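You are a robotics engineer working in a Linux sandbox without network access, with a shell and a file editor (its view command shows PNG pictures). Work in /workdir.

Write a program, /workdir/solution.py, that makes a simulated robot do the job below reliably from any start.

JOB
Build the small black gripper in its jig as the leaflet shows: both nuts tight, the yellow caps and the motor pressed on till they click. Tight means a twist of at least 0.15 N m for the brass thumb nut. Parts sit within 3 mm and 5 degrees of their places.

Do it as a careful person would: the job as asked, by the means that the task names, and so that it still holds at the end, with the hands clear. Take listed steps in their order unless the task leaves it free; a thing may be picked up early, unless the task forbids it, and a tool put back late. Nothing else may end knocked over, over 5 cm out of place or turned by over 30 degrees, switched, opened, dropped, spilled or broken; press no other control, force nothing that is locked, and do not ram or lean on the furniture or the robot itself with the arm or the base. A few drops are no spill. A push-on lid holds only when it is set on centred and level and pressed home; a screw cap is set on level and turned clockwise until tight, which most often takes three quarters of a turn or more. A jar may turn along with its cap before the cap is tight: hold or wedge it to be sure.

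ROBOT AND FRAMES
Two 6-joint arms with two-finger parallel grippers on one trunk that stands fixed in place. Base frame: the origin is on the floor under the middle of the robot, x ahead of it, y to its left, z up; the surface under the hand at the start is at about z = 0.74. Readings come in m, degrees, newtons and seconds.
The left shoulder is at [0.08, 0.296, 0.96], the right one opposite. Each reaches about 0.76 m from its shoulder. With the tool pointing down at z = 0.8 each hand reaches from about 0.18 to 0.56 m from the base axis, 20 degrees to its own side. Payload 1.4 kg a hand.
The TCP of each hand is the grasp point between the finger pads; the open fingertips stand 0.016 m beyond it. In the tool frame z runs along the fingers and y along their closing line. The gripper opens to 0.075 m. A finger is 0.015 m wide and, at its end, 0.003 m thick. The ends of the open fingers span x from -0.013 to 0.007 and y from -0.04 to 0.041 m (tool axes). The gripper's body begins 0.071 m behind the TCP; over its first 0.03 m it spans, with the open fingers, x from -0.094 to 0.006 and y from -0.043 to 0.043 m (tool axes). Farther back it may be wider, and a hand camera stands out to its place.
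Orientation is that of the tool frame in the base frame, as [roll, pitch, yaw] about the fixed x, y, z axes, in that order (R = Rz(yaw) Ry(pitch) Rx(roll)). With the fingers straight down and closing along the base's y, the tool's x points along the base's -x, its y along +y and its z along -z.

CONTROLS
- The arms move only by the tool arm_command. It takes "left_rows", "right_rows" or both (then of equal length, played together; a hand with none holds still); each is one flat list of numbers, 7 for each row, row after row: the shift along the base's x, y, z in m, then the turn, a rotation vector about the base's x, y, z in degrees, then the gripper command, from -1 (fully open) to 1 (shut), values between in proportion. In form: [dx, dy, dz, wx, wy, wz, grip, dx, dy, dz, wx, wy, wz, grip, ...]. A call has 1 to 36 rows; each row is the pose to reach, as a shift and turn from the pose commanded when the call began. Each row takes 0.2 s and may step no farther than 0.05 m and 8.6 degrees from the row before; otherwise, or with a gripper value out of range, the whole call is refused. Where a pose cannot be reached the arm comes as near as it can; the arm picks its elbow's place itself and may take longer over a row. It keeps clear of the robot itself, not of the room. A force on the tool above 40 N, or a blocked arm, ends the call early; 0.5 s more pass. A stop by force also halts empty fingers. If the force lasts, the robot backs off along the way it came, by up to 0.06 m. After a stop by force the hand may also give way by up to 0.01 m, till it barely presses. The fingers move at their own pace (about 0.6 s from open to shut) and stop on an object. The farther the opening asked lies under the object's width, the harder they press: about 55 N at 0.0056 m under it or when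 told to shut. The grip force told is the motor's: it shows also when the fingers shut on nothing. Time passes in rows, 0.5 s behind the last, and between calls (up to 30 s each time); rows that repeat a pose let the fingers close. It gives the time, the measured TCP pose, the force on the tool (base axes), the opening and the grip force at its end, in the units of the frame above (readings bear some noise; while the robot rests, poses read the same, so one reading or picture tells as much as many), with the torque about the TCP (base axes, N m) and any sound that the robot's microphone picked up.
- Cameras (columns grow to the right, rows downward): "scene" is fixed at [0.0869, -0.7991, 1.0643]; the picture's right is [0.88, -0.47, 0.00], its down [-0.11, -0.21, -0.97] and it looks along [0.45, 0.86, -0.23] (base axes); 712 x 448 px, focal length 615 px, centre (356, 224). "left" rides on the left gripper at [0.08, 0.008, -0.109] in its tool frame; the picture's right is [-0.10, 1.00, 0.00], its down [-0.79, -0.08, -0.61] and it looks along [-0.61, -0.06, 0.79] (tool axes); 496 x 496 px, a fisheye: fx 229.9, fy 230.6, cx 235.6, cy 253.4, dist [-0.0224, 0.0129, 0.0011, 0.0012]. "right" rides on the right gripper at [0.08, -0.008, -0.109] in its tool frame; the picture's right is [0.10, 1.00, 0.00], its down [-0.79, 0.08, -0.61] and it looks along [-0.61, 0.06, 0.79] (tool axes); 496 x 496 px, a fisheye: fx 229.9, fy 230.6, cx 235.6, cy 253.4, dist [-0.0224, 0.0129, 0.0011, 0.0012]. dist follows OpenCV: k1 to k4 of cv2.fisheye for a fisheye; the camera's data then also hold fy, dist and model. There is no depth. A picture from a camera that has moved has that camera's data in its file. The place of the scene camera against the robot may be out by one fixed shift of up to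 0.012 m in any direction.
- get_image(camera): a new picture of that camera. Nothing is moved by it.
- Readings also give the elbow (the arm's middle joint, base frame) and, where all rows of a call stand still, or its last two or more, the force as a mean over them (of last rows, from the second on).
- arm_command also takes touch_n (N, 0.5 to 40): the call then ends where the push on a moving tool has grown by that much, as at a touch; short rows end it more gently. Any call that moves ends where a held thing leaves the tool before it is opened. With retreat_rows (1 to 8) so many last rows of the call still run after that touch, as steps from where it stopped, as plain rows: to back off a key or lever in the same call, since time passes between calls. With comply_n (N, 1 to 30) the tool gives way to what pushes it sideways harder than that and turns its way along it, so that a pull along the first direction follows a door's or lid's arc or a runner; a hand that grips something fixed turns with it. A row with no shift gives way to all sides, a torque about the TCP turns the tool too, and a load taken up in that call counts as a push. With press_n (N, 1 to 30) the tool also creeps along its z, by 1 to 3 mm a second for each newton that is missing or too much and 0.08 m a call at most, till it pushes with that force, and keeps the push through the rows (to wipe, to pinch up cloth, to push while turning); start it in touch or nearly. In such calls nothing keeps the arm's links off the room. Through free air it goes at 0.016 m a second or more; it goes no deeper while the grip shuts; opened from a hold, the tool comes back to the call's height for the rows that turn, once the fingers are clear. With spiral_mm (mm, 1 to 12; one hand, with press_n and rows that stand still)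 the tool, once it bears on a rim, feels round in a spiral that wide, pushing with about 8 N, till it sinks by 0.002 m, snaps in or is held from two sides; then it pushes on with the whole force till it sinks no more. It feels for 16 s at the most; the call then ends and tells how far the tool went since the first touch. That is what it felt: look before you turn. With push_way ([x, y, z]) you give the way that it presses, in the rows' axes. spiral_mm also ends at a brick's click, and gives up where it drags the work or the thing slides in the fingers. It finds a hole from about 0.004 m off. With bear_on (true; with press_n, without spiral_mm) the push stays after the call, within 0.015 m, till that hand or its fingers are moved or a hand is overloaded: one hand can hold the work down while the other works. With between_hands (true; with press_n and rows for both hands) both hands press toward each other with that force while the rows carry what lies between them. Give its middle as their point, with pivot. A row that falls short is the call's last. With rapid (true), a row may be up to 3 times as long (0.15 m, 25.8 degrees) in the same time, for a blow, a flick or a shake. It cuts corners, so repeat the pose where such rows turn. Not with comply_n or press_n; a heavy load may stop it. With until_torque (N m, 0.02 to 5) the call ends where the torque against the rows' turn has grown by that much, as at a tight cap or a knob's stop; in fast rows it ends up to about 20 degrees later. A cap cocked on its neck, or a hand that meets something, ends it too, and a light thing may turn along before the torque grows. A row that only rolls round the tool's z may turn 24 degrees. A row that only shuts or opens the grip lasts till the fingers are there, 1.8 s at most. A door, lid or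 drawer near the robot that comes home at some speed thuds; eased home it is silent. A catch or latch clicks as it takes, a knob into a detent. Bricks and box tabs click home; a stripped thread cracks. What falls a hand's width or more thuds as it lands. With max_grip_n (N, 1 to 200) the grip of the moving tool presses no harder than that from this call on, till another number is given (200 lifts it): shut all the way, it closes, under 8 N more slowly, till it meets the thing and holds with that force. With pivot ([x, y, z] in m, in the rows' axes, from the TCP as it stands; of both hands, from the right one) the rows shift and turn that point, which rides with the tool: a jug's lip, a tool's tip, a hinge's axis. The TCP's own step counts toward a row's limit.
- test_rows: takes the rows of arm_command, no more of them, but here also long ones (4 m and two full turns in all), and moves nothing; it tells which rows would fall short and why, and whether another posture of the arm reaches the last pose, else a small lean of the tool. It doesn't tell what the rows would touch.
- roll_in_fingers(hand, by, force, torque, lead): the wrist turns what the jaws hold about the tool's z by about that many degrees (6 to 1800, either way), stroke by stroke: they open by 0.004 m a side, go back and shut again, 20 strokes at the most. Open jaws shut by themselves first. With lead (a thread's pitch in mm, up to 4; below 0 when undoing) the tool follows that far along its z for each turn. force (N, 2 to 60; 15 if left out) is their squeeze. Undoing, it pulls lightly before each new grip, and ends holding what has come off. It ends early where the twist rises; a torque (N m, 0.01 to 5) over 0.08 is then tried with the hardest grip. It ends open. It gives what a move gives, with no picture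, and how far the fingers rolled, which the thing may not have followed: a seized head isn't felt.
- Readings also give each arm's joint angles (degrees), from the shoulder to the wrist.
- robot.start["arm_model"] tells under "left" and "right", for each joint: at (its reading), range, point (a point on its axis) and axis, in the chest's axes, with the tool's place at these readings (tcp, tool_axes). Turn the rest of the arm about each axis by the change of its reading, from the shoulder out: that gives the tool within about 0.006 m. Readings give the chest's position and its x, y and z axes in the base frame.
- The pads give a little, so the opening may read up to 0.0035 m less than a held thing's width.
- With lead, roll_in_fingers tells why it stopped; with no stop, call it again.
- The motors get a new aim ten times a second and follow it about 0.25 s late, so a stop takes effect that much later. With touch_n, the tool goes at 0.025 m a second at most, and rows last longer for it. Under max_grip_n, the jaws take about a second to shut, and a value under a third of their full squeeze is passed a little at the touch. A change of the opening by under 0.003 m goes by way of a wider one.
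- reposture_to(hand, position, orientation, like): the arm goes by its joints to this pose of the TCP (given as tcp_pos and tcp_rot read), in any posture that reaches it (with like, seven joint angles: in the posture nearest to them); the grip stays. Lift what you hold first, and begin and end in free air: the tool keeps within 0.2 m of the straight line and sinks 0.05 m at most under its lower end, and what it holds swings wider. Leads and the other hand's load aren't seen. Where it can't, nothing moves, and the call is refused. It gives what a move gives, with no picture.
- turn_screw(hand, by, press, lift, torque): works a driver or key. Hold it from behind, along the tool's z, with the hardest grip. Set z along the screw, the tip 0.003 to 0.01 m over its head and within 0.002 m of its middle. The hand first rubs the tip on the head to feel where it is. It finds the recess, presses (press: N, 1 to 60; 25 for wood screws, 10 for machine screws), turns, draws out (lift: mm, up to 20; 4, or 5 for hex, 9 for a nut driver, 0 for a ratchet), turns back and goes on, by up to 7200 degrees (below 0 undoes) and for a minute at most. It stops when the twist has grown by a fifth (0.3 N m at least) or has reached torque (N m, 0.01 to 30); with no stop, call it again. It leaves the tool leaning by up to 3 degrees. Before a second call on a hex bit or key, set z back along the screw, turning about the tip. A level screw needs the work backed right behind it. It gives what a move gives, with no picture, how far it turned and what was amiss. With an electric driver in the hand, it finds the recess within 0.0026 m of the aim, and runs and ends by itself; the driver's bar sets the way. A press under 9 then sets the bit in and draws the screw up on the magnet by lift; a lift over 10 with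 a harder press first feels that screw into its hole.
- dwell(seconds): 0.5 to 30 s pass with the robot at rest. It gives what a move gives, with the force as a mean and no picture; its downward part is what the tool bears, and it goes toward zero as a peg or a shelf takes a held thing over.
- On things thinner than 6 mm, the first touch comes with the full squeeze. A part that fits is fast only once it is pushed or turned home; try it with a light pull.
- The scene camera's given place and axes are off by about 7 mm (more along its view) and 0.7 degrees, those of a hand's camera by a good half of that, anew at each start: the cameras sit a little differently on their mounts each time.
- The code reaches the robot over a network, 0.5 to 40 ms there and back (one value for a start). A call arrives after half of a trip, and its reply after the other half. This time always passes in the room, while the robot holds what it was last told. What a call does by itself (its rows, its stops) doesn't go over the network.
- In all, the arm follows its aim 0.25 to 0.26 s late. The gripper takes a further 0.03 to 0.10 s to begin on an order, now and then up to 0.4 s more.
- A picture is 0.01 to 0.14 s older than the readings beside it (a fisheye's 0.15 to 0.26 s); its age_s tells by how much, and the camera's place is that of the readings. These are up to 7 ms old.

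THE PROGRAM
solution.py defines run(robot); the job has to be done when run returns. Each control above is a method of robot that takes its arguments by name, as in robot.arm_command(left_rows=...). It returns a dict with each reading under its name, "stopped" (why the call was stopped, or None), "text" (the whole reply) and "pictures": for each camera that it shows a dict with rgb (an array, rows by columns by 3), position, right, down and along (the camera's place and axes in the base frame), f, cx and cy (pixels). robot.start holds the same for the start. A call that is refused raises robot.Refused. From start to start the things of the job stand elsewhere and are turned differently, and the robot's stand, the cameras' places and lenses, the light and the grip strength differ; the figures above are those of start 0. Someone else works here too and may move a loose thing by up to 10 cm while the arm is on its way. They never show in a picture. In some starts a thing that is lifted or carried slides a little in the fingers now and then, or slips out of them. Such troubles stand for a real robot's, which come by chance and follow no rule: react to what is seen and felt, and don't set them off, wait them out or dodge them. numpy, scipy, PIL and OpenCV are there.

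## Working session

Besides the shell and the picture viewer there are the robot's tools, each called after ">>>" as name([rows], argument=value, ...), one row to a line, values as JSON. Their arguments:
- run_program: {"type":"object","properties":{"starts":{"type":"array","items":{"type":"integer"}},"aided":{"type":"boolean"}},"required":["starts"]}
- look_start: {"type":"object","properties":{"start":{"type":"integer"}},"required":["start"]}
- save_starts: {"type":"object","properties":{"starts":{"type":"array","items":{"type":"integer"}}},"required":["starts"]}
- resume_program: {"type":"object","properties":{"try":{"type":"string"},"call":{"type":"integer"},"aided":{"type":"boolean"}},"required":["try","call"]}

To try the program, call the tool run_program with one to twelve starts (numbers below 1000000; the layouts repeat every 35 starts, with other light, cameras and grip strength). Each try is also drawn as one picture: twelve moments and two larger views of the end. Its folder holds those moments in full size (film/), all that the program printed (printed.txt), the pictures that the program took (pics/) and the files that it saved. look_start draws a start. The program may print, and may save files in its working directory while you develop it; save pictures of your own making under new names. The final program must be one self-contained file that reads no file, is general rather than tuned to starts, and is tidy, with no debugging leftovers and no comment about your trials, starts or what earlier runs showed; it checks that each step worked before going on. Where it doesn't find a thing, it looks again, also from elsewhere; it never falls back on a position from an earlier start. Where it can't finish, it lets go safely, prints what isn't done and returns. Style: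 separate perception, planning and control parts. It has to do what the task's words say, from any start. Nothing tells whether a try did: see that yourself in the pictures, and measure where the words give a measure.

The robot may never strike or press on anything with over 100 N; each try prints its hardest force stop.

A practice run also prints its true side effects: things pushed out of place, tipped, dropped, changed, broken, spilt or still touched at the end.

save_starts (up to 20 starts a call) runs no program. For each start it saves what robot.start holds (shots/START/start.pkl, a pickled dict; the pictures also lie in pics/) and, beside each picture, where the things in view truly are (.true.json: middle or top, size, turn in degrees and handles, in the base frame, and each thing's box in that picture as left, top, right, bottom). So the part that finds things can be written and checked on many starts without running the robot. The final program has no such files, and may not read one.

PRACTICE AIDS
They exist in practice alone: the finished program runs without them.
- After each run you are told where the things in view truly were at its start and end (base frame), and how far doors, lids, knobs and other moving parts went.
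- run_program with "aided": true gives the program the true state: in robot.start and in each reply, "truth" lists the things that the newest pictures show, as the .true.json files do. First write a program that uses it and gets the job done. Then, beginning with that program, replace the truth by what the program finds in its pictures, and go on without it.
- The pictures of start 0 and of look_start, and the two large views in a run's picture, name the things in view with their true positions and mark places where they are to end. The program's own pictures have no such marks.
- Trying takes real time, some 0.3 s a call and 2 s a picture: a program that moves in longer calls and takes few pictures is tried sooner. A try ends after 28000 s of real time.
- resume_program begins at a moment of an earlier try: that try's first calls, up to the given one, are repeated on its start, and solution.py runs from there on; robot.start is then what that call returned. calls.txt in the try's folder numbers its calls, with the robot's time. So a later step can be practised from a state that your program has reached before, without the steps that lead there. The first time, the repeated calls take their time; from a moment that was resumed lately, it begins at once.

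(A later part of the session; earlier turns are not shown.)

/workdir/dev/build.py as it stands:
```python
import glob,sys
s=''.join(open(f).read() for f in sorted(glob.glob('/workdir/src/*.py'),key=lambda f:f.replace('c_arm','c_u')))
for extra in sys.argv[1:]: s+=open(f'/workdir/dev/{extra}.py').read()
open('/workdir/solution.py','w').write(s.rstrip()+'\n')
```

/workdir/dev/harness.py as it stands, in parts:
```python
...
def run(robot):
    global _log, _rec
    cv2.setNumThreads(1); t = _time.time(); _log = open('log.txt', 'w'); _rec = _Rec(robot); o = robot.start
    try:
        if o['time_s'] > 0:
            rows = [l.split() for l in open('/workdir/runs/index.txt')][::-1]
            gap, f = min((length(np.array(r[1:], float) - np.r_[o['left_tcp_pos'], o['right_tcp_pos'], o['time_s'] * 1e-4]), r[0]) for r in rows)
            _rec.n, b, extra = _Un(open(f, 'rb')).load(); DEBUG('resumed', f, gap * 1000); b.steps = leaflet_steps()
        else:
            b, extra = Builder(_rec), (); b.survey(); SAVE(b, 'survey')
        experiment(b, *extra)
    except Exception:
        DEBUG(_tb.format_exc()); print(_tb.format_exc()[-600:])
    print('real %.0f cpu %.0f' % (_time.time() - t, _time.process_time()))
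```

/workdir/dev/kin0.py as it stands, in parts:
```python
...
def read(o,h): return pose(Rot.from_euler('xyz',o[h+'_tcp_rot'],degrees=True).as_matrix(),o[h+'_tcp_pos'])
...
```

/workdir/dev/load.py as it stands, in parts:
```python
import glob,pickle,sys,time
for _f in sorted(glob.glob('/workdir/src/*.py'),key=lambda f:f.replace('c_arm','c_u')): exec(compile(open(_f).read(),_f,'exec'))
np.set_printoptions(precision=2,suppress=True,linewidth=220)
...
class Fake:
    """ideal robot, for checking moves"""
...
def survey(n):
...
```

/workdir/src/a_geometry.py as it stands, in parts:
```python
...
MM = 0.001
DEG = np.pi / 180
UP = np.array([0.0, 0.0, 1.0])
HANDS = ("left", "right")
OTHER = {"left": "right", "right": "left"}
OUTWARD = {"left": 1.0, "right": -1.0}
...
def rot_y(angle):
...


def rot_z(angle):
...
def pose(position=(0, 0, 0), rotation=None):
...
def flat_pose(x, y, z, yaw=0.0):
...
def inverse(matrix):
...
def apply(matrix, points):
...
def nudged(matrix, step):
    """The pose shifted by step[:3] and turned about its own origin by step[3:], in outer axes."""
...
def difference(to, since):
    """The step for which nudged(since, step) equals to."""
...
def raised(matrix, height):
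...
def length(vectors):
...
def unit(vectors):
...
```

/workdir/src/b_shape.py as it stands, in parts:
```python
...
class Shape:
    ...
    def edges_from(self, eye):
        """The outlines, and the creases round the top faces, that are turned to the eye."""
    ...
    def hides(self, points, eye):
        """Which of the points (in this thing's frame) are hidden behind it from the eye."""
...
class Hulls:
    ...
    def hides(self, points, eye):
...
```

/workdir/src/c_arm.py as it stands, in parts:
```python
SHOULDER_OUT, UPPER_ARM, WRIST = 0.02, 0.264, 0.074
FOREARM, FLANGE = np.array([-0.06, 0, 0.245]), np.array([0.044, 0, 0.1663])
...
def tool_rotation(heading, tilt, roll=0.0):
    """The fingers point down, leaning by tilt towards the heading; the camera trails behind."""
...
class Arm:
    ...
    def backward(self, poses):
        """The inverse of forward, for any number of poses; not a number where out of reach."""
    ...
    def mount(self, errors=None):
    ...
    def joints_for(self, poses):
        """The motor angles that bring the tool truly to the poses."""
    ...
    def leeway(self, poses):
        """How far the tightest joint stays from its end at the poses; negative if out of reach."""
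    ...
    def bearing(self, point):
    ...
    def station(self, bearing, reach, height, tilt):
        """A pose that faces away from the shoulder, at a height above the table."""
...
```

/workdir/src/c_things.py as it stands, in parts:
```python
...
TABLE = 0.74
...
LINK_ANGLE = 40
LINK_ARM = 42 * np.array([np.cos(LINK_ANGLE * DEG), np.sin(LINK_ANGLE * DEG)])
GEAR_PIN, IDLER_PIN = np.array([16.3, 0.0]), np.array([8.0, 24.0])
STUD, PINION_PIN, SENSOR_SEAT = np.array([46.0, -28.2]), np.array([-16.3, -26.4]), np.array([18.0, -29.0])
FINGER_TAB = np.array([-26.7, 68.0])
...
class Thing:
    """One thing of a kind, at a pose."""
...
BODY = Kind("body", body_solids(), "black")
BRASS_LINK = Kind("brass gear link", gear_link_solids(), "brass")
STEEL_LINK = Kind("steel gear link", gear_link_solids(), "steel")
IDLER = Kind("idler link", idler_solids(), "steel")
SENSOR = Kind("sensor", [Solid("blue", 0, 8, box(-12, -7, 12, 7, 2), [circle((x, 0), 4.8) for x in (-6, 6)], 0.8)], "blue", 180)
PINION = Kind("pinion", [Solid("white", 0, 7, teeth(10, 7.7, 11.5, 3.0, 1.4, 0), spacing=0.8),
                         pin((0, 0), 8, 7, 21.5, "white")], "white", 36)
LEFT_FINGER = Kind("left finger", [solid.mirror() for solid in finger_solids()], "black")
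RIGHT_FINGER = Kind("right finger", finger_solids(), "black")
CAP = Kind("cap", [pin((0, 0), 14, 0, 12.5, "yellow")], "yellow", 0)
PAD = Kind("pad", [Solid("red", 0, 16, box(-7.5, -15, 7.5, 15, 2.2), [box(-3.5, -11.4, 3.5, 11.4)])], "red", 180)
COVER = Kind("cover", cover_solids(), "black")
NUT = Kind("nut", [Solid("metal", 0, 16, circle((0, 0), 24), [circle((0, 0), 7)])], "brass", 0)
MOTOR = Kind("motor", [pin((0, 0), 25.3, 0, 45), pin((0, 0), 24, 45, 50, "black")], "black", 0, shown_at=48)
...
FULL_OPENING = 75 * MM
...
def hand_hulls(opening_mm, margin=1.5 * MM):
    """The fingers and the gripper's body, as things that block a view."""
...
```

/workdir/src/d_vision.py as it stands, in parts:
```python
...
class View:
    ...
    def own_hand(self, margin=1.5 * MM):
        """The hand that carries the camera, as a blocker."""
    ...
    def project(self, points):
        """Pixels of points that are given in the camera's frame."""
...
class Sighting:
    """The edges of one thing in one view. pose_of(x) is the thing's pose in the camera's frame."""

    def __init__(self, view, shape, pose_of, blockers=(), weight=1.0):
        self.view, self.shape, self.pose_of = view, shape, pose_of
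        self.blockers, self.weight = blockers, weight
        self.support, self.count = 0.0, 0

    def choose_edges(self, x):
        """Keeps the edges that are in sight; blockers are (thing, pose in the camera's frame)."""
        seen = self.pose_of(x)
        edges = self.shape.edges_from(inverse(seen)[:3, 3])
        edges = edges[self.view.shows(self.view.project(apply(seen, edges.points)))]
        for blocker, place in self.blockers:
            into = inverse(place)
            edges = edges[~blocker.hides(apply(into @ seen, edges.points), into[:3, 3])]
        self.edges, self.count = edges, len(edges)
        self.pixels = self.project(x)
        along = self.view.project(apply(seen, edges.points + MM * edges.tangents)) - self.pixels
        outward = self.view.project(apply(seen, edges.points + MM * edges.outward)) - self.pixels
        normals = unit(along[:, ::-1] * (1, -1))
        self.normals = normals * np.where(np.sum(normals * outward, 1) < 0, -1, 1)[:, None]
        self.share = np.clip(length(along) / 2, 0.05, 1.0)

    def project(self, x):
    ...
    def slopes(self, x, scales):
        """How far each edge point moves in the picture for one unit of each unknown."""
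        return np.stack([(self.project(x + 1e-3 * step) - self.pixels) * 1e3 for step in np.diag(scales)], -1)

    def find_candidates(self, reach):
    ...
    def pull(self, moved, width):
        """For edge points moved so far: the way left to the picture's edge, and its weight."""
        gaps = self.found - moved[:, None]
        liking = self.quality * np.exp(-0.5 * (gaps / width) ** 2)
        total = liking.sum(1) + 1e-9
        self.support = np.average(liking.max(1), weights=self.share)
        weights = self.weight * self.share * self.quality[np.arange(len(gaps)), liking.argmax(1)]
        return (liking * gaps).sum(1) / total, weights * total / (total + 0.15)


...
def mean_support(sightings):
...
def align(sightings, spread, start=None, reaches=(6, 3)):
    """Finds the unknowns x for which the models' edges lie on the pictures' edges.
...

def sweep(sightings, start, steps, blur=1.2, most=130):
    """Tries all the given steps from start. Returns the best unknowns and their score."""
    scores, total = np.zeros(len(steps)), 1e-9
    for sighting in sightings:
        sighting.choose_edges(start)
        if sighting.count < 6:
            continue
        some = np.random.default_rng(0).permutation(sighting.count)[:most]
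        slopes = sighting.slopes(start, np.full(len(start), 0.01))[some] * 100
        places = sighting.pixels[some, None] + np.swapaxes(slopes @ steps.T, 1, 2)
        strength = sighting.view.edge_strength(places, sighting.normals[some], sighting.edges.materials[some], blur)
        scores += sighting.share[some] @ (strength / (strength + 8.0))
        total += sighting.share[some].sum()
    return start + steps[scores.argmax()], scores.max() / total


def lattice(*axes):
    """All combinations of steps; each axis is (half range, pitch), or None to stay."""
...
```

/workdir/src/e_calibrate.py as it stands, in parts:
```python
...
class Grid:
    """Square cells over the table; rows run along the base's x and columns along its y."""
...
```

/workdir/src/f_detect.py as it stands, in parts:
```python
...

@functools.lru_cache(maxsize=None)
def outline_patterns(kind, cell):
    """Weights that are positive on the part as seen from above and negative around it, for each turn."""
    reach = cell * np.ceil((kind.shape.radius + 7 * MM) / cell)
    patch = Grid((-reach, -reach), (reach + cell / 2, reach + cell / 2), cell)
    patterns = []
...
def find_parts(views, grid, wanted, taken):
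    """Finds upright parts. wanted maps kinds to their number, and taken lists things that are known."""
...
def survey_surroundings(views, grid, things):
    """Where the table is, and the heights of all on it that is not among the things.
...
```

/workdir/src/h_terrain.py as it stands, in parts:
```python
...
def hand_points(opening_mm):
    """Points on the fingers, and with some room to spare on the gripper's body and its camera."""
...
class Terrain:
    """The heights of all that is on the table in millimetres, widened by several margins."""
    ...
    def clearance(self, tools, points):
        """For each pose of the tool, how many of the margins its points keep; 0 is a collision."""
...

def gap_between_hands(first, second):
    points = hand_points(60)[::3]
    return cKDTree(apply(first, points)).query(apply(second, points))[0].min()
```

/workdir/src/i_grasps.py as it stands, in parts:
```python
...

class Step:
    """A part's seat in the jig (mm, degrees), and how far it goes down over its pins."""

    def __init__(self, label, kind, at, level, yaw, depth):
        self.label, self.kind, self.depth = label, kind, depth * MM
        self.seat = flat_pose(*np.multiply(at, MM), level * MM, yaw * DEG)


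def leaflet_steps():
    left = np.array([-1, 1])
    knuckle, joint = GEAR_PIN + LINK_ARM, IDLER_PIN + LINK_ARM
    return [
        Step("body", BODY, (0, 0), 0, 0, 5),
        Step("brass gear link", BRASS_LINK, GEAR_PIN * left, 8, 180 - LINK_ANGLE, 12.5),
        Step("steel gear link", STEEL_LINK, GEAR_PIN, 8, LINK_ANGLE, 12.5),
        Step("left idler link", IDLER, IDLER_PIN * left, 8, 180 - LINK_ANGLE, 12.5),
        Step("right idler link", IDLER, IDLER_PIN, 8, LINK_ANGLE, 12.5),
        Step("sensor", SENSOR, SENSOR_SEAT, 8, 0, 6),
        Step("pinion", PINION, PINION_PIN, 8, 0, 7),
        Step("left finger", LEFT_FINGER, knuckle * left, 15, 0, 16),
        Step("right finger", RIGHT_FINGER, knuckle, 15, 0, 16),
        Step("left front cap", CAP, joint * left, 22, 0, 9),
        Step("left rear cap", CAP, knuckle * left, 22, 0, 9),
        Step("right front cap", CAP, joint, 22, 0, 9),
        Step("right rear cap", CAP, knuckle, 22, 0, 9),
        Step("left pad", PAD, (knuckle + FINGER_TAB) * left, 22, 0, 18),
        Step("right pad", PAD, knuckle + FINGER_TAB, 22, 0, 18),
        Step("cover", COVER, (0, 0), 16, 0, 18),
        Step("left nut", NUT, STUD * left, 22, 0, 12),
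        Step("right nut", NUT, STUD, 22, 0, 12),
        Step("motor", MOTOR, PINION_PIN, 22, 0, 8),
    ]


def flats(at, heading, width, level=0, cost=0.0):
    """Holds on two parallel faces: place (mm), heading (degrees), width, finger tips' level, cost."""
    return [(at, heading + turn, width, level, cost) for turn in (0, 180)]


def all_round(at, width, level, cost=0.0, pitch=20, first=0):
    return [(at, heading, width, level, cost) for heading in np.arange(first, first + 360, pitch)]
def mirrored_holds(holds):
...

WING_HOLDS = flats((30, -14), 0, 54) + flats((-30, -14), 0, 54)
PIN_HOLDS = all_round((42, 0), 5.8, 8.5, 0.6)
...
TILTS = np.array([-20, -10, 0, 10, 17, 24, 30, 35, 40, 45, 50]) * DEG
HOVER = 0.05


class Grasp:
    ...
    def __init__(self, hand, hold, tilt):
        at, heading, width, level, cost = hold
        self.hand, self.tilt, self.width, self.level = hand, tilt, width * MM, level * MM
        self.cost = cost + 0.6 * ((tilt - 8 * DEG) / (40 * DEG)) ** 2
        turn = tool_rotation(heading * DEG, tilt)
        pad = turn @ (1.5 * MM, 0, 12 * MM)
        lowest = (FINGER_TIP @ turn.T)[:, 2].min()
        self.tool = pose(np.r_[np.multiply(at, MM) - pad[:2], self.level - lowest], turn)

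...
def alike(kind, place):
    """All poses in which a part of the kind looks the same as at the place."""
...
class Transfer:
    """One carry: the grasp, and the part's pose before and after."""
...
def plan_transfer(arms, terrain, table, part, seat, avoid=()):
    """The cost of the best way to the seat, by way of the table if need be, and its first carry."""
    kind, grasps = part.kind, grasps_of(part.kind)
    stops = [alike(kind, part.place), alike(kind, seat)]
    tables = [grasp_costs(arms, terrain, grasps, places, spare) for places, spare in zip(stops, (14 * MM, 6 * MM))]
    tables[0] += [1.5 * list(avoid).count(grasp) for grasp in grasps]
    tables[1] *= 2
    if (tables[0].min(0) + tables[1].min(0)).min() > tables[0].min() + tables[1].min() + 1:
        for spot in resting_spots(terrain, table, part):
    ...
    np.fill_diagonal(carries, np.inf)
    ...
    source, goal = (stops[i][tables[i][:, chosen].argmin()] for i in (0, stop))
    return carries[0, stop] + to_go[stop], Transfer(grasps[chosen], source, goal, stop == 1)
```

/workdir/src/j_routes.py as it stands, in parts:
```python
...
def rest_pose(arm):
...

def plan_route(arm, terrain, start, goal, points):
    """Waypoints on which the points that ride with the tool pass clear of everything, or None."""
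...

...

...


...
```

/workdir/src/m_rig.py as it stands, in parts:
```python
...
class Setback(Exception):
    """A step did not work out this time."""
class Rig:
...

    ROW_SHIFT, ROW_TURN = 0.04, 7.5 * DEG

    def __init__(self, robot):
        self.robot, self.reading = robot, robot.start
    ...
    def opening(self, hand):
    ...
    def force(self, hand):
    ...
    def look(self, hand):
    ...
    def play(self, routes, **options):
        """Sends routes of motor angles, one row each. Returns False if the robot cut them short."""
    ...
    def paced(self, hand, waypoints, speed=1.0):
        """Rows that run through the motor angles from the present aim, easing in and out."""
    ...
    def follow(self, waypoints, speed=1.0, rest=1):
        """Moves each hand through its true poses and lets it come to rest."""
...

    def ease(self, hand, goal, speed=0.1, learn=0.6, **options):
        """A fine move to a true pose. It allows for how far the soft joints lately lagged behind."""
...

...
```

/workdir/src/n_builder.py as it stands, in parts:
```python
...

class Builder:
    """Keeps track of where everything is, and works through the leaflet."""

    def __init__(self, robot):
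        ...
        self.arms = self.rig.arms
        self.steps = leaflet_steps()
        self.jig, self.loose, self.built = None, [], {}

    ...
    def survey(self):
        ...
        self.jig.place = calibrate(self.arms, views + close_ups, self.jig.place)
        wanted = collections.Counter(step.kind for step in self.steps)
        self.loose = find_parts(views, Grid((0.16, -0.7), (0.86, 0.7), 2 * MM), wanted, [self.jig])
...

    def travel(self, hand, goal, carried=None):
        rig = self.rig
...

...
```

View /tmp/a.png

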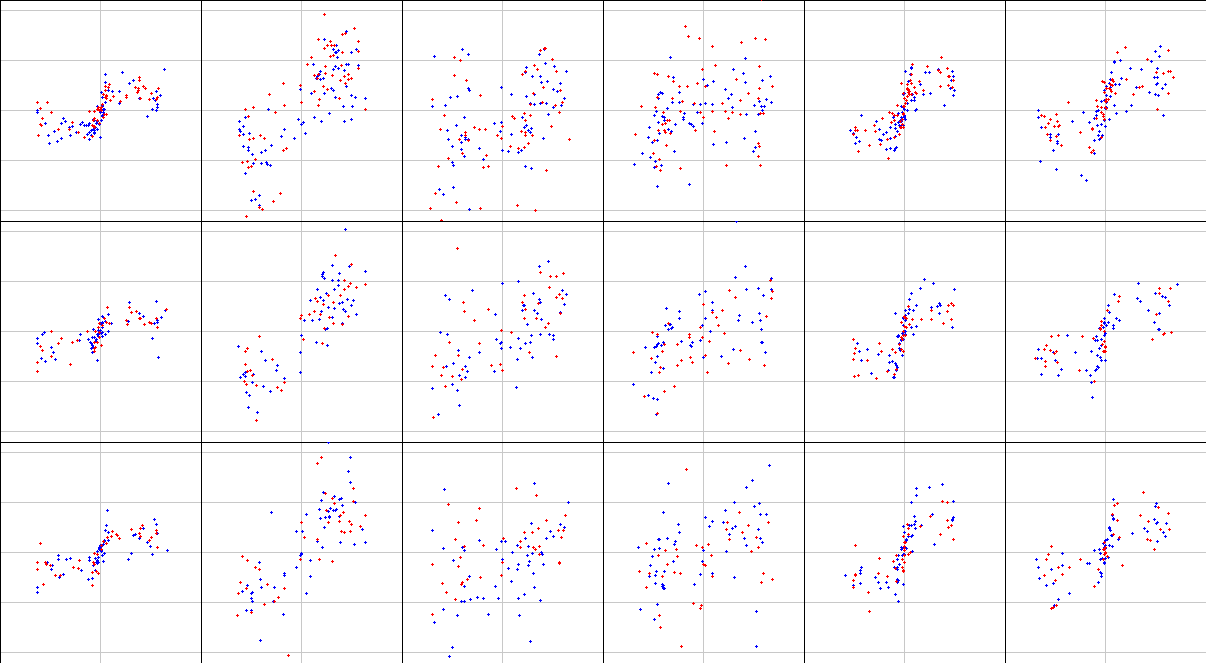

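```bash
cd /workdir && cat > dev/ed.py <<'E'
import glob
def _f(n): return glob.glob(f'/workdir/src/{n}*.py')[0] if '/' not in n else '/workdir/'+n
def rep(n,a,b):
    s=open(_f(n)).read();assert s.count(a)==1,(n,s.count(a),a[:80]);open(_f(n),'w').write(s.replace(a,b))
def span(n,a,b,new):
    s=open(_f(n)).read();assert s.count(a)==1,(n,s.count(a),a);i=s.index(a);j=s.index(b,i+1) if b else len(s);open(_f(n),'w').write(s[:i]+new+s[j:])
E
cat > src/g_bench.py <<'E'
# ======================================================================================
# Perception: the work in the jig, seen by both hands
# ======================================================================================

UNITS = np.r_[[MM] * 3, [DEG] * 3]
CAMERA_SPREAD = np.array([1.5, 1.5, 1.5, 0.3, 0.3, 0.3]) * UNITS
PLAY_IN_JIG = np.array([0.5, 0.5, 0.01, 0.01, 0.01, 0.8]) * UNITS


class Freedom:
    """How far a thing may be from where it is thought: six spreads about a pivot's axes.

    A thing that is held moves along with the view of the hand that holds it.
    """

    def __init__(self, thing, spread, pivot=None, holder=None):
        self.thing, self.spread, self.holder = thing, np.asarray(spread), holder
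        self.pivot = pose(thing.middle) if pivot is None else pivot
        self.from_pivot = inverse(self.pivot) @ thing.place

    def trials(self):
        """Steps that cover the likely poses, on those axes that move the thing's edges noticeably."""
        pitches = 1.5 * MM / np.r_[1, 1, 1, [length(apply(self.from_pivot, self.thing.kind.shape.points)).max()] * 3]
        return lattice(*[(2.5 * spread, max(pitch, spread / 2)) if spread > 0.6 * pitch else None
                         for spread, pitch in zip(self.spread, pitches)])


def fit_work(views, jig, freedoms, others, hands):
    """Fits the cameras to the jig, and with them the things that have some freedom.

    The others and the hands, given as (hand, tool pose, opening), only block the view. The
    views keep their corrected cameras. Returns the fitted things, scored by their edges.
    """
    columns = {key: np.arange(6 * i, 6 * i + 6) for i, key in enumerate(views + freedoms)}
    spread = np.concatenate([CAMERA_SPREAD] * len(views) + [freedom.spread for freedom in freedoms])
    things = {jig, *others, *(freedom.thing for freedom in freedoms)}

    def camera_of(view, x):
        return nudged(view.camera, x[columns[view]])

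    def place_of(freedom, x):
        if freedom is None:
            return jig.place
        place = freedom.pivot @ nudged(np.eye(4), x[columns[freedom]]) @ freedom.from_pivot
        return camera_of(freedom.holder, x) @ inverse(freedom.holder.camera) @ place if freedom.holder else place

    def sighting(view, freedom):
        thing, into = freedom.thing if freedom else jig, inverse(view.camera)
        blockers = [view.own_hand()] + [(other.kind.shape, into @ other.place) for other in things - {thing}]
        blockers += [(hand_hulls(round(opening / MM)), into @ tool) for hand, tool, opening in hands if hand != view.arm.hand]
        unknowns = np.unique([columns[key] for key in (view, freedom, freedom and freedom.holder) if key])
        return Sighting(view, thing.kind.shape, lambda x: inverse(camera_of(view, x)) @ place_of(freedom, x), blockers, unknowns)

    sightings = {freedom: [sighting(view, freedom) for view in views] for freedom in [None] + freedoms}
    x, _ = align(sightings[None], spread, None, (6,))
    for freedom in freedoms:
        trials = freedom.trials()
        if len(trials) > 1:
            steps = np.zeros((len(trials), len(x)))
            steps[:, columns[freedom]] = trials
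            x, _ = sweep(sightings[freedom], x, steps, penalties=0.006 * length(trials / freedom.spread) ** 2)
    x, _ = align(sum(sightings.values(), []), spread, x, (4, 3))
    DEBUG(fit=(views, sightings, x))
    fitted = [Thing(freedom.thing.kind, place_of(freedom, x), mean_support(sightings[freedom])) for freedom in freedoms]
    for view in views:
        view.camera = camera_of(view, x)
    return fitted


E
cat > /tmp/e.py <<'E'
exec(open('/workdir/dev/ed.py').read())
rep('d_',"blockers=(), weight=1.0):","blockers=(), unknowns=slice(None)):")
rep('d_',"self.blockers, self.weight = blockers, weight","self.blockers, self.unknowns = blockers, unknowns")
rep('d_',"self.weight * self.share","self.share")
rep('d_','''        return np.stack([(self.project(x + 1e-3 * step) - self.pixels) * 1e3 for step in np.diag(scales)], -1)
''','''        slopes = np.zeros(self.pixels.shape + (len(x),))
        slopes[..., self.unknowns] = np.stack([self.project(x + 1e-3 * step) - self.pixels
                                               for step in np.diag(scales)[self.unknowns]], -1) * 1e3
        return slopes
''')
rep('d_',"blur=1.2, most=130):","blur=1.2, most=130, penalties=0.0):")
rep('d_',"    return start + steps[scores.argmax()], scores.max() / total","    best = np.argmax(scores / total - penalties)\n    return start + steps[best], scores[best] / total")
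span('h_',"def gap_between_hands",None,'''def limb_points(arm, tool):
    """A rough cloud of points on the hand and the forearm."""
    swing, shoulder, elbow, wrist, *_ = arm.backward(tool)
    upper = arm.base + rot_z(swing) @ (SHOULDER_OUT + UPPER_ARM * np.sin(shoulder), 0, UPPER_ARM * np.cos(shoulder))
    lower = apply(tool, -FLANGE)
    middle = lower - rot_z(swing) @ rot_y(shoulder + elbow + wrist) @ (0, 0, WRIST)
    spine = np.vstack([np.linspace(upper, middle, 7), lower, apply(tool, (-0.044, 0, -0.13))])
    return np.vstack([apply(tool, hand_points(70)[::3]), (spine[:, None] + 0.045 * np.r_[np.eye(3), -np.eye(3)]).reshape(-1, 3)])


''')
span('j_',"def plan_route",None,'''def plan_route(arm, terrain, start, goal, points, other_limb):
    """Waypoints on which the points that ride with the tool pass clear of everything, or None."""
    def drawn_back(tool, back, up):
        return pose(up * UP - rot_z(arm.bearing(tool[:3, 3])) @ (back, 0, 0)) @ tool

    def gap(tool):
        return other_limb.query(limb_points(arm, tool), distance_upper_bound=0.1)[0].min()

    def clear(corners):
        if arm.leeway(np.array(corners[1:])).min() < 1.5 * DEG:
            return False
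        joints = arm.joints_for(np.array(corners))
        path = np.vstack([np.linspace(a, b, int(abs(b - a).max() / DEG) + 2) for a, b in zip(joints, joints[1:])])
        tools = np.array([arm.tool(angles) for angles in path])
        from_ends = np.minimum(*(abs(path - joints[end]).max(1) for end in (0, -1)))
        sunk = tools.copy()
        sunk[:, 2, 3] -= np.minimum(from_ends * 0.1, 12 * MM)
        return (terrain.clearance(sunk, points) >= np.minimum(from_ends // (1.5 * DEG), 3)).all() \\
            and all(gap(tool) > least_gap for tool in tools[::4])

    least_gap = min(0.03, 0.8 * gap(start))
    detours = [(0, 0), (0, 0.03), (0.03, 0.06), (0.08, 0.02), (0.08, 0.09), (0.15, 0.15)]
    vias = [[drawn_back(tool, *detour) for tool, detour in zip((start, goal), pair) if any(detour)]
            for pair in sorted(itertools.product(detours, repeat=2), key=np.sum)]
    return next((via + [goal] for via in vias + [[rest_pose(arm)]] if clear([start] + via + [goal])), None)


def observer_poses(arm, terrain, part, worker, opening, worker_limb):
    """Poses from which the arm's camera sees the part from aside, the most telling first.

    They are ranked by how much they tell about its place along the worker's line of sight.
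    """
    sight = unit(part.middle - apply(worker, arm.drawn_mount[:3, 3]))
    into_part, into_worker, choices = inverse(part.place), inverse(worker), []
    for azimuth, elevation in itertools.product(np.arange(-180, 180, 12) * DEG, np.array([25, 37, 50]) * DEG):
        way = rot_z(azimuth) @ rot_y(elevation) @ (1, 0, 0)
        turns = [tool_rotation(azimuth + swivel * DEG, tilt) for swivel in (0, -20, 20, -40, 40) for tilt in TILTS[2::2]]
        turns = [turn for turn in turns if -0.36 < way @ turn[:, 0] < 0.15 and abs(way @ turn[:, 1]) < 0.55]
        telling = None
        for distance in (0.16, 0.19, 0.22, 0.26, 0.31):
            eye = part.middle - distance * way
            tools = np.array([pose(eye - turn @ arm.drawn_mount[:3, 3], turn) for turn in turns])
            tools = tools[(arm.leeway(tools) > 4 * DEG) & (tools[:, 2, 3] > TABLE + 0.05)
                          & ((tools[:, 1, 3] - worker[1, 3]) * OUTWARD[arm.hand] > 0)]
            if len(tools) and telling is None:
                edges = part.kind.shape.edges_from(apply(into_part, eye))
                hidden = hand_hulls(round(opening / MM)).hides(apply(into_worker @ part.place, edges.points), apply(into_worker, eye))
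                across = np.cross(edges.tangents[~hidden] @ part.place[:3, :3].T, way)
                telling = np.sum((across @ sight) ** 2 / (length(across) + 1e-6)) / (len(across) + 40)
            choices += [(telling / distance ** 2, tool) for tool in tools]
    for _, tool in sorted(choices, key=lambda choice: -choice[0]):
        if worker_limb.query(limb_points(arm, tool), distance_upper_bound=0.1)[0].min() > 0.04 \\
                and terrain.clearance(raised(tool, -0.015)[None], hand_points(75))[0] == 3:
            yield tool


''')
span('i_',"class Step:","def flats(",'''class Step:
    """A part's seat in the jig (mm, degrees), and how far it goes down over its pins.

    The anchors are what it has to meet, each as the label of an earlier step and a point.
    """

    def __init__(self, label, kind, at, level, yaw, depth, anchors):
        self.label, self.kind, self.depth = label, kind, depth * MM
        self.seat = flat_pose(*np.multiply(at, MM), level * MM, yaw * DEG)
        self.anchors = [(base, np.r_[point, level] * MM) for base, point in anchors]


def leaflet_steps():
    sides = {"left": np.array([-1, 1]), "right": np.array([1, 1])}
    knuckle, joint = GEAR_PIN + LINK_ARM, IDLER_PIN + LINK_ARM
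    steps = [Step("body", BODY, (0, 0), 0, 0, 5, [("jig", (0, 0))])]
    for name, kinds, at in (("gear link", (BRASS_LINK, STEEL_LINK), GEAR_PIN), ("idler link", (IDLER, IDLER), IDLER_PIN)):
        steps += [Step(f"{side} {name}", kind, at * flip, 8, 90 + (LINK_ANGLE - 90) * flip[0], 12.5,
                       [("body", at * flip)] * 9 + [("jig", (at + LINK_ARM) * flip)])
                  for (side, flip), kind in zip(sides.items(), kinds)]
    steps += [Step("sensor", SENSOR, SENSOR_SEAT, 8, 0, 6, [("body", SENSOR_SEAT)]),
              Step("pinion", PINION, PINION_PIN, 8, 0, 7, [("body", PINION_PIN)])]
    steps += [Step(f"{side} finger", kind, knuckle * flip, 15, 0, 16,
                   [(f"{side} gear link", knuckle * flip), (f"{side} idler link", joint * flip)])
              for (side, flip), kind in zip(sides.items(), (LEFT_FINGER, RIGHT_FINGER))]
    steps += [Step(f"{side} {name} cap", CAP, at * flip, 22, 0, 9, [(f"{side} {name} link", at * flip)])
              for side, flip in sides.items() for name, at in (("idler", joint), ("gear", knuckle))]
    steps += [Step(f"{side} pad", PAD, (knuckle + FINGER_TAB) * flip, 22, 0, 18, [(f"{side} finger", (knuckle + FINGER_TAB) * flip)])
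              for side, flip in sides.items()]
    steps += [Step("cover", COVER, (0, 0), 16, 0, 18, [("body", STUD * flip) for flip in sides.values()])]
    steps += [Step(f"{side} nut", NUT, STUD * flip, 22, 0, 12, [("body", STUD * flip)]) for side, flip in sides.items()]
    return {step.label: step for step in steps + [Step("motor", MOTOR, PINION_PIN, 22, 0, 8, [("body", PINION_PIN)])]}


STEPS = leaflet_steps()


def seat_on(step, jig, bases):
    """The step's seat, moved along with the parts that it rests on."""
    drawn = np.array([point for _, point in step.anchors])
    found = np.array([apply(inverse(jig.place) @ bases[base].place @ inverse(STEPS[base].seat), point) if base in bases else point
                      for base, point in step.anchors])
    found[:, 2] = drawn[:, 2]
    turn = np.angle(complex(*(found[-1] - found[0])[:2]) * complex(*(drawn[-1] - drawn[0])[:2]).conjugate() + 1e-12)
    return jig.place @ pose(found.mean(0), rot_z(turn)) @ pose(-drawn.mean(0)) @ step.seat


''')
span('i_',"WING_HOLDS =","TILTS =",'''WING_HOLDS = flats((28, -14), 0, 54) + flats((-28, -14), 0, 54)
PIN_HOLDS = all_round((42, 0), 5.8, 10.5, 1.6)
GEAR_LINK_HOLDS = flats((29, 0), 0, 13) + all_round((0, 0), 34.5, 0, 0.1, 22.5, 5.75) + PIN_HOLDS
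FINGER_HOLDS = (flats((-4.2, 12), 109.1, 14.8) + flats((-17.5, 37.9), 123.6, 14, cost=0.4)
                + flats(FINGER_TAB, 90, 6, 11, 1.2) + flats(FINGER_TAB, 0, 22, 11, 1.5))
HOLDS = {
    BODY: WING_HOLDS + flats((0, -53), 90, 29, 6) + flats((0, 22), 90, 34, cost=0.4),
    BRASS_LINK: GEAR_LINK_HOLDS,
    STEEL_LINK: GEAR_LINK_HOLDS,
    IDLER: flats((15, 0), 0, 13) + flats((22, 0), 0, 13, cost=0.1) + PIN_HOLDS,
    SENSOR: [((0, 0), 0, 14, 0, 0), ((0, 0), 90, 24, 0, 0)],
    PINION: [((0, 0), heading, 8, 10.5, 0) for heading in (0, 18)],
    LEFT_FINGER: mirrored_holds(FINGER_HOLDS),
    RIGHT_FINGER: FINGER_HOLDS,
    CAP: [((0, 0), 0, 14, 0, 0)],
    PAD: [((0, 0), 90, 15, 0, 0), ((0, 0), 0, 30, 0, 0.1)],
    COVER: WING_HOLDS + flats((0, 22), 90, 34, cost=0.4),
    NUT: [((0, 0), 0, 24, 0, 0)],
    MOTOR: [((0, 0), 0, 25.3, 22, 0)],
}
''')
rep('i_',"stops = [alike(kind, part.place), alike(kind, seat)]","stops = [alike(kind, part.place), alike(kind, raised(seat, LAST_DROP))]")
rep('i_',"HOVER = 0.05\n","HOVER = 0.05\nLAST_DROP = 2 * MM\n")
rep('i_',"Transfer(grasps[chosen], source, goal, stop == 1)","Transfer(grasps[chosen], source, raised(goal, -LAST_DROP * (stop == 1)), stop == 1)")
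rep('m_',"    ROW_SHIFT, ROW_TURN = 0.04, 7.5 * DEG\n","    ROW_SHIFT, ROW_TURN = 0.04, 7.5 * DEG\n    FRICTION = np.array([0.13, 0.4, 0.15, 0.12, 0.22, 0.25]) * DEG\n")
span('m_',"    def ease(",None,'''    def aim_for(self, hand, goals):
        """The motor angles to ask for, given the joints' friction and how they lately lagged."""
        joints = self.arms[hand].joints_for(goals) + self.trend[hand] * self.arms[hand].errors[17:]
        if not np.isfinite(joints).all():
            raise Setback("a pose is out of reach")
        return joints + self.lag[hand] + self.FRICTION * np.tanh((joints - self.joints[hand]) / (0.2 * DEG))

    def ease(self, hand, goal, speed, learn=0.0, **options):
        """A fine move to a true pose. Returns the step that is left; learn tells how much to note it."""
        if self.play({hand: self.paced(hand, [self.aim_for(hand, goal)], speed)}, **options):
            wanted, reached = self.arms[hand].joints_for(np.array([goal, self.tool(hand)]))
            self.lag[hand] += learn * np.clip(np.nan_to_num(wanted - reached), -DEG, DEG)
        return difference(goal, self.tool(hand))

    def set_grip(self, hand, opening, **options):
        """Opens or shuts the fingers, with the arm at ease where it is."""
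        self.grip[hand] = opening
        self.play({hand: [self.joints[hand]] * 4}, **options)


''')
span('n_',"    def travel(",None,'''    def limb(self, hand, *tools):
        return cKDTree(np.vstack([limb_points(self.arms[hand], tool) for tool in tools or [self.rig.tool(hand)]]))

    def travel(self, hand, goals, load=None):
        """Moves the hand to the first of the goals to which there is a free way."""
        rig, terrain = self.rig, self.terrain(load and load.part)
        points = hand_points(round(max(rig.grip[hand], rig.opening(hand)) / MM))
        if load:
            points = np.vstack([points, apply(load.in_hand, load.part.kind.shape.sole[::3])])
        for goal in itertools.islice(goals, 12):
            route = plan_route(self.arms[hand], terrain, rig.tool(hand), goal, points, self.limb(OTHER[hand]))
            if route:
                rig.lag[hand] = np.zeros(6)
                return rig.follow({hand: route}, 0.7 if load else 1.0)
        raise Setback("there is no free way")

    def park(self, hand):
        rest = rest_pose(self.arms[hand])
        self.rig.grip[hand] = FULL_OPENING
        if length(self.rig.tool(hand)[:3, 3] - rest[:3, 3]) > 0.02:
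            self.travel(hand, [rest])

    def search(self, part, hand):
        arm, views = self.arms[hand], []
        reach = np.clip(length(part.middle[:2] - arm.base[:2]) - 0.02, 0.27, 0.48)
        for swing in (-18, 18):
            self.travel(hand, [arm.station(arm.bearing(part.middle) + swing * DEG, reach, 0.18, 20 * DEG)])
            views.append(self.rig.look(hand))
        taken = [self.jig] + [other for other in self.loose if other is not part]
        found = find_parts(views, Grid(part.middle[:2] - 0.2, part.middle[:2] + 0.2, 2 * MM), {part.kind: 1}, taken)
        DEBUG("search", [(thing.middle / MM, thing.score) for thing in found])
        part.place = found[0].place

    def pick(self, part, transfer):
        rig, grasp, hand = self.rig, transfer.grasp, transfer.grasp.hand
        part.place = transfer.source
        self.park(OTHER[hand])
        rig.grip[hand] = FULL_OPENING
        self.travel(hand, [raised(part.place @ grasp.tool, HOVER)])
        place, support = fit_upright(part.kind, part.place, [rig.look(hand)], 4 * MM, 1.5 * MM)
        DEBUG("hover", difference(place, part.place) / U, support)
        if support < 0.35:
            self.search(part, hand)
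            raise Setback("the part has been moved")
        part.place = place
        rig.grip[hand] = grasp.opening(14 * MM)
        for height, speed, learn in ((0.022, 0.3, 0.6), (0.008, 0.12, 0.4), (0 if grasp.level else -2.5 * MM, 0.08, 0.0)):
            error = rig.ease(hand, raised(part.place @ grasp.tool, height), speed, learn)
            DEBUG("down", error / U, rig.force(hand))
        rig.set_grip(hand, 0.0)
        DEBUG("shut", rig.opening(hand) / MM, difference(part.place @ grasp.tool, rig.tool(hand)) / U, (part.place[2, 3] - TABLE) / MM)
        if not -3 * MM < rig.opening(hand) - grasp.width < 1.5 * MM:
            rig.set_grip(hand, min(rig.opening(hand) + 12 * MM, FULL_OPENING))
            rig.ease(hand, raised(part.place @ grasp.tool, HOVER), 0.3)
            raise Setback("the grasp failed")
        load = Load(part, grasp, rig.tool(hand))
        rig.ease(hand, raised(part.place @ grasp.tool, HOVER), 0.3)
        DEBUG("lifted", rig.opening(hand) / MM)
        return load

    def inspect(self, step, part, load=None):
        """Looks with both hands. Returns the part as it is seen, and its seat."""
        rig = self.rig
        views = {hand: rig.look(hand) for hand in HANDS}
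        labels = sorted({"body", *(base for base, _ in step.anchors)} & set(self.built))
        freedoms = [Freedom(self.built[label], PLAY_IN_JIG) for label in labels]
        freedoms.append(load.freedom(rig.tool(load.hand), views[load.hand]) if load else Freedom(part, np.array([1, 1, 2, 1, 1, 1.5]) * UNITS))
        hands = [(hand, rig.tool(hand), rig.opening(hand)) for hand in HANDS]
        *bases, seen = fit_work(list(views.values()), self.jig, freedoms, self.built.values(), hands)
        seat = seat_on(step, self.jig, dict(zip(labels, bases)))
        if load:
            load.update(seen.place, rig.tool(load.hand), views[load.hand])
        into = inverse(self.jig.place)
        DEBUG("watch" if load else "seated", load.slip() / U if load else difference(into @ seen.place, into @ part.place) / U, seen.score, "seat", (difference(into @ seat, step.seat) / U)[[0, 1, 5]])
        return seen, seat

    def set_down(self, load, place):
        rig, hand = self.rig, load.hand
        self.travel(hand, [load.tool_for(place, HOVER)], load)
        rig.ease(hand, load.tool_for(place, 0.012), 0.25, 0.6)
        DEBUG("set", rig.ease(hand, load.tool_for(place, -0.003), 0.08) / U, rig.opening(hand) / MM)
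        self.let_go(load)
        load.part.place = place

    def let_go(self, load):
        rig, hand = self.rig, load.hand
        rig.play({hand: [rig.joints[hand]] * 2})
        rig.set_grip(hand, load.grasp.opening(6 * MM))
        rig.ease(hand, raised(rig.tool(hand), 0.015), 0.1)
        rig.ease(hand, raised(rig.tool(hand), HOVER - 0.015), 0.3)

    def post_observer(self, part, hand, tool):
        other, limb = OTHER[hand], self.limb(hand, tool, raised(tool, HOVER))
        self.travel(other, observer_poses(self.arms[other], self.terrain(), part, tool, self.rig.opening(hand), limb))

    def insert(self, step, load, goal):
        rig, hand, part = self.rig, load.hand, load.part
        turn = inverse(self.jig.place @ step.seat) @ goal
        self.travel(hand, [load.tool_for(goal, HOVER)], load)
        rig.ease(hand, load.tool_for(goal, step.depth + 0.016), 0.2, 0.6)
        self.post_observer(Thing(part.kind, raised(goal, step.depth)), hand, load.tool_for(goal, step.depth))
        for attempt in range(4):
            goal = self.inspect(step, part, load)[1] @ turn
            DEBUG("near", rig.ease(hand, load.tool_for(goal, step.depth + 0.006), 0.06, 0.5) / U, rig.opening(hand) / MM)
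            goal = self.inspect(step, part, load)[1] @ turn
            DEBUG("near", rig.ease(hand, load.tool_for(goal, step.depth + 0.002), 0.04, 0.4) / U)
            if step.kind in (CAP, NUT, MOTOR) and attempt == 0:
                SAVE(self, "above " + step.label, step.label, load, goal)
            for height in sorted({max(step.depth - 0.007, -0.003), -0.003}, reverse=True):
                tool = load.tool_for(goal, height)
                error = rig.ease(hand, tool, 0.03)
                DEBUG("in", error / U, "height", (height - error[2]) / MM, rig.force(hand))
                if height - error[2] > max(height, 0) + 3 * MM:
                    radii = np.r_[np.linspace(0.5, 3, 26), 2, 1, 0, 0] * MM
                    rig.play({hand: rig.aim_for(hand, np.array([pose(rot_z(0.9 * i) @ (radius, 0, 0)) @ tool for i, radius in enumerate(radii)]))})
                    error = difference(tool, rig.tool(hand))
                    DEBUG("dither", error / U, "height", (height - error[2]) / MM, rig.force(hand))
                if height - error[2] > max(height, 0) + 3 * MM:
                    break
            seen, seat = self.inspect(step, part, load)
            DEBUG("held at", difference(seen.place, seat @ turn) / U)
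            if height - error[2] < (3 * MM if step.kind not in (CAP, NUT, MOTOR) else step.depth - 2 * MM):
                self.let_go(load)
                part.place = goal
                self.inspect(step, part)
                return
            rig.ease(hand, load.tool_for(goal, step.depth + 0.016), 0.1)
        raise RuntimeError("it does not go on")

    def do_step(self, step):
        for attempt in range(7):
            seat = self.jig.place @ step.seat
            plans = [(*plan_transfer(self.arms, self.terrain(part), self.table, part, seat), part)
                     for part in self.loose if part.kind is step.kind]
            cost, transfer, part = min(plans, key=lambda plan: plan[0])
            DEBUG("==", step.label, transfer.grasp.hand, transfer.grasp.width / MM, transfer.grasp.tilt / DEG, transfer.final, cost)
            assert cost < np.inf
            try:
                load = self.pick(part, transfer)
            except Setback as setback:
                DEBUG("setback", setback)
                continue
            if not transfer.final:
                self.set_down(load, transfer.goal)
                continue
            self.insert(step, load, transfer.goal)
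            self.loose.remove(part)
            self.built[step.label] = Thing(step.kind, seat)
            return
        raise RuntimeError("gave up")


''')
rep('n_',"class Builder:",'''class Load:
    """A part in a hand: where it sits in the fingers, and where against the hand's reckoned pose."""

    def __init__(self, part, grasp, tool):
        self.part, self.grasp, self.hand = part, grasp, grasp.hand
        self.pivot = pose(PAD_POINT, tool_rotation(0, grasp.tilt).T)
        self.in_hand = inverse(tool) @ part.place
        settled = self.slip() * (1, 0, grasp.level > 0, 0, 1, grasp.round)
        self.in_hand = self.reckoned = self.pivot @ nudged(np.eye(4), settled) @ inverse(grasp.tool @ self.pivot)

    def slip(self):
        """How the part sits against the plan: ahead, aside and up, and turned about these."""
        return difference(inverse(self.pivot) @ self.in_hand @ self.grasp.tool @ self.pivot, np.eye(4))

    def freedom(self, tool, view):
        self.part.place = tool @ self.in_hand
        yaw = 0.01 if self.part.kind.period == 0 else 5 if self.grasp.round else 0.8
        return Freedom(self.part, np.array([2, 0.5, 2, 0.5, 2.5, yaw]) * UNITS, tool @ self.pivot, view)

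    def update(self, place, tool, view):
        self.in_hand, self.reckoned = view.arm.mount() @ inverse(view.camera) @ place, inverse(tool) @ place

    def tool_for(self, place, height):
        return raised(place, height) @ inverse(self.reckoned)


class Builder:''')
rep('n_',"        self.steps = leaflet_steps()\n","")
rep('n_',"for step in self.steps)","for step in STEPS.values())")
rep('i_',"pad = turn @ (1.5 * MM, 0, 12 * MM)","pad = turn @ PAD_POINT")
rep('i_',"        self.cost = cost +","        self.round = width in (5.8, 8, 34.5)\n        self.cost = cost +")
rep('h_',"\n\n\n@functools.lru_cache(maxsize=None)\ndef hand_points","\nPAD_POINT = np.array([1.5 * MM, 0, 12 * MM])\n\n\n@functools.lru_cache(maxsize=None)\ndef hand_points")
rep('dev/harness.py',"; b.steps = leaflet_steps()","")
E
python /tmp/e.py; cat > dev/x1.py <<'E'
def experiment(b):
    for step in STEPS.values():
        if step.label not in b.built: b.do_step(step); SAVE(b, step.label)
E
cat > dev/t_fake.py <<'E'
exec(open('/workdir/dev/load.py').read())
n=int(sys.argv[1]);arms,views,jig,P=survey(n)
b=Builder(Fake(0));b.jig,b.loose=jig,P;b.table,b.surroundings=survey_surroundings(views[:12],Terrain.COARSE,P+[jig])
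def fit_upright(k,p,*a): return p,1.
def SAVE(*a):pass
_ft=fit_work;_pt=plan_transfer
def fit_work(v,j,fr,*a):
    t=time.time();c=[x.camera for x in v];_ft(v,j,fr,*a);print('%.1f'%(time.time()-t),end=' ')
    for x,y in zip(v,c):x.camera=y
    return [f.thing for f in fr]
_pick=Builder.pick
def pick(s,p,tr):
    s.rig.opening=lambda h:max(s.rig.grip[h],tr.grasp.width if h==tr.grasp.hand else 0);return _pick(s,p,tr)
Builder.pick=pick
_po=Builder.post_observer
def po(s,part,h,w):
    t=time.time();_po(s,part,h,w);m=s.arms[h].drawn_mount[:3,3];r=part.middle-apply(s.rig.tool(OTHER[h]),m);print('obs %.1fs d=%.2f %.0f'%(time.time()-t,length(r),np.arccos(unit(r)@unit(part.middle-apply(w,m)))/DEG),end=' ')
Builder.post_observer=po
def DEBUG(*a,**k):
    if a and a[0] in('==','setback'): print('\n',*a[:3],end=' ')
for st in STEPS.values(): b.do_step(st)
print(b.rig.robot.t)
E
python dev/t_fake.py 41; python dev/build.py x1 harness
```

```text
 == body left obs 0.3s d=0.25 84 0.2 0.2 0.2 0.7 
 == left gear link left 
 == left gear link right obs 0.2s d=0.31 92 0.2 0.2 0.2 0.2 
 == right gear link right 
 == right gear link left obs 0.3s d=0.25 119 0.2 0.2 0.2 0.2 
 == left idler link right obs 0.2s d=0.27 94 0.2 0.2 0.2 0.2 
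 == right idler link right 
 == right idler link left obs 0.2s d=0.25 93 0.2 0.2 0.1 0.1 
 == sensor left 
 == sensor right obs 0.2s d=0.32 56 0.1 0.1 0.1 0.1 
 == pinion left obs 0.3s d=0.31 93 0.2 0.2 0.2 0.2 
 == left finger left 
 == left finger right obs 0.2s d=0.30 56 0.2 0.2 0.2 0.2 
 == right finger right 
 == right finger right obs 0.2s d=0.31 82 0.3 0.3 0.3 0.2 
 == left idler cap right obs 0.1s d=0.31 54 0.2 0.2 0.2 0.2 
 == left gear cap right obs 0.2s d=0.32 53 0.2 0.2 0.2 0.2 
 == right idler cap left 
 == right idler cap right obs 0.1s d=0.32 52 0.2 0.2 0.2 0.2 
 == right gear cap left 
 == right gear cap right obs 0.1s d=0.32 52 0.2 0.2 0.2 0.2 
 == left pad right obs 0.1s d=0.31 71 0.2 0.2 0.2 0.2 
 == right pad right obs 0.1s d=0.31 71 0.2 0.2 0.2 0.2 
 == cover right obs 0.2s d=0.25 117 0.2 0.2 0.2 0.7 
 == left nut right obs 0.2s d=0.31 89 0.2 0.2 0.2 0.2 
 == right nut right obs 0.2s d=0.31 58 0.2 0.2 0.2 0.2 
 == motor left obs 0.3s d=0.31 87 0.2 0.2 0.2 0.2 933.4999999999993
```

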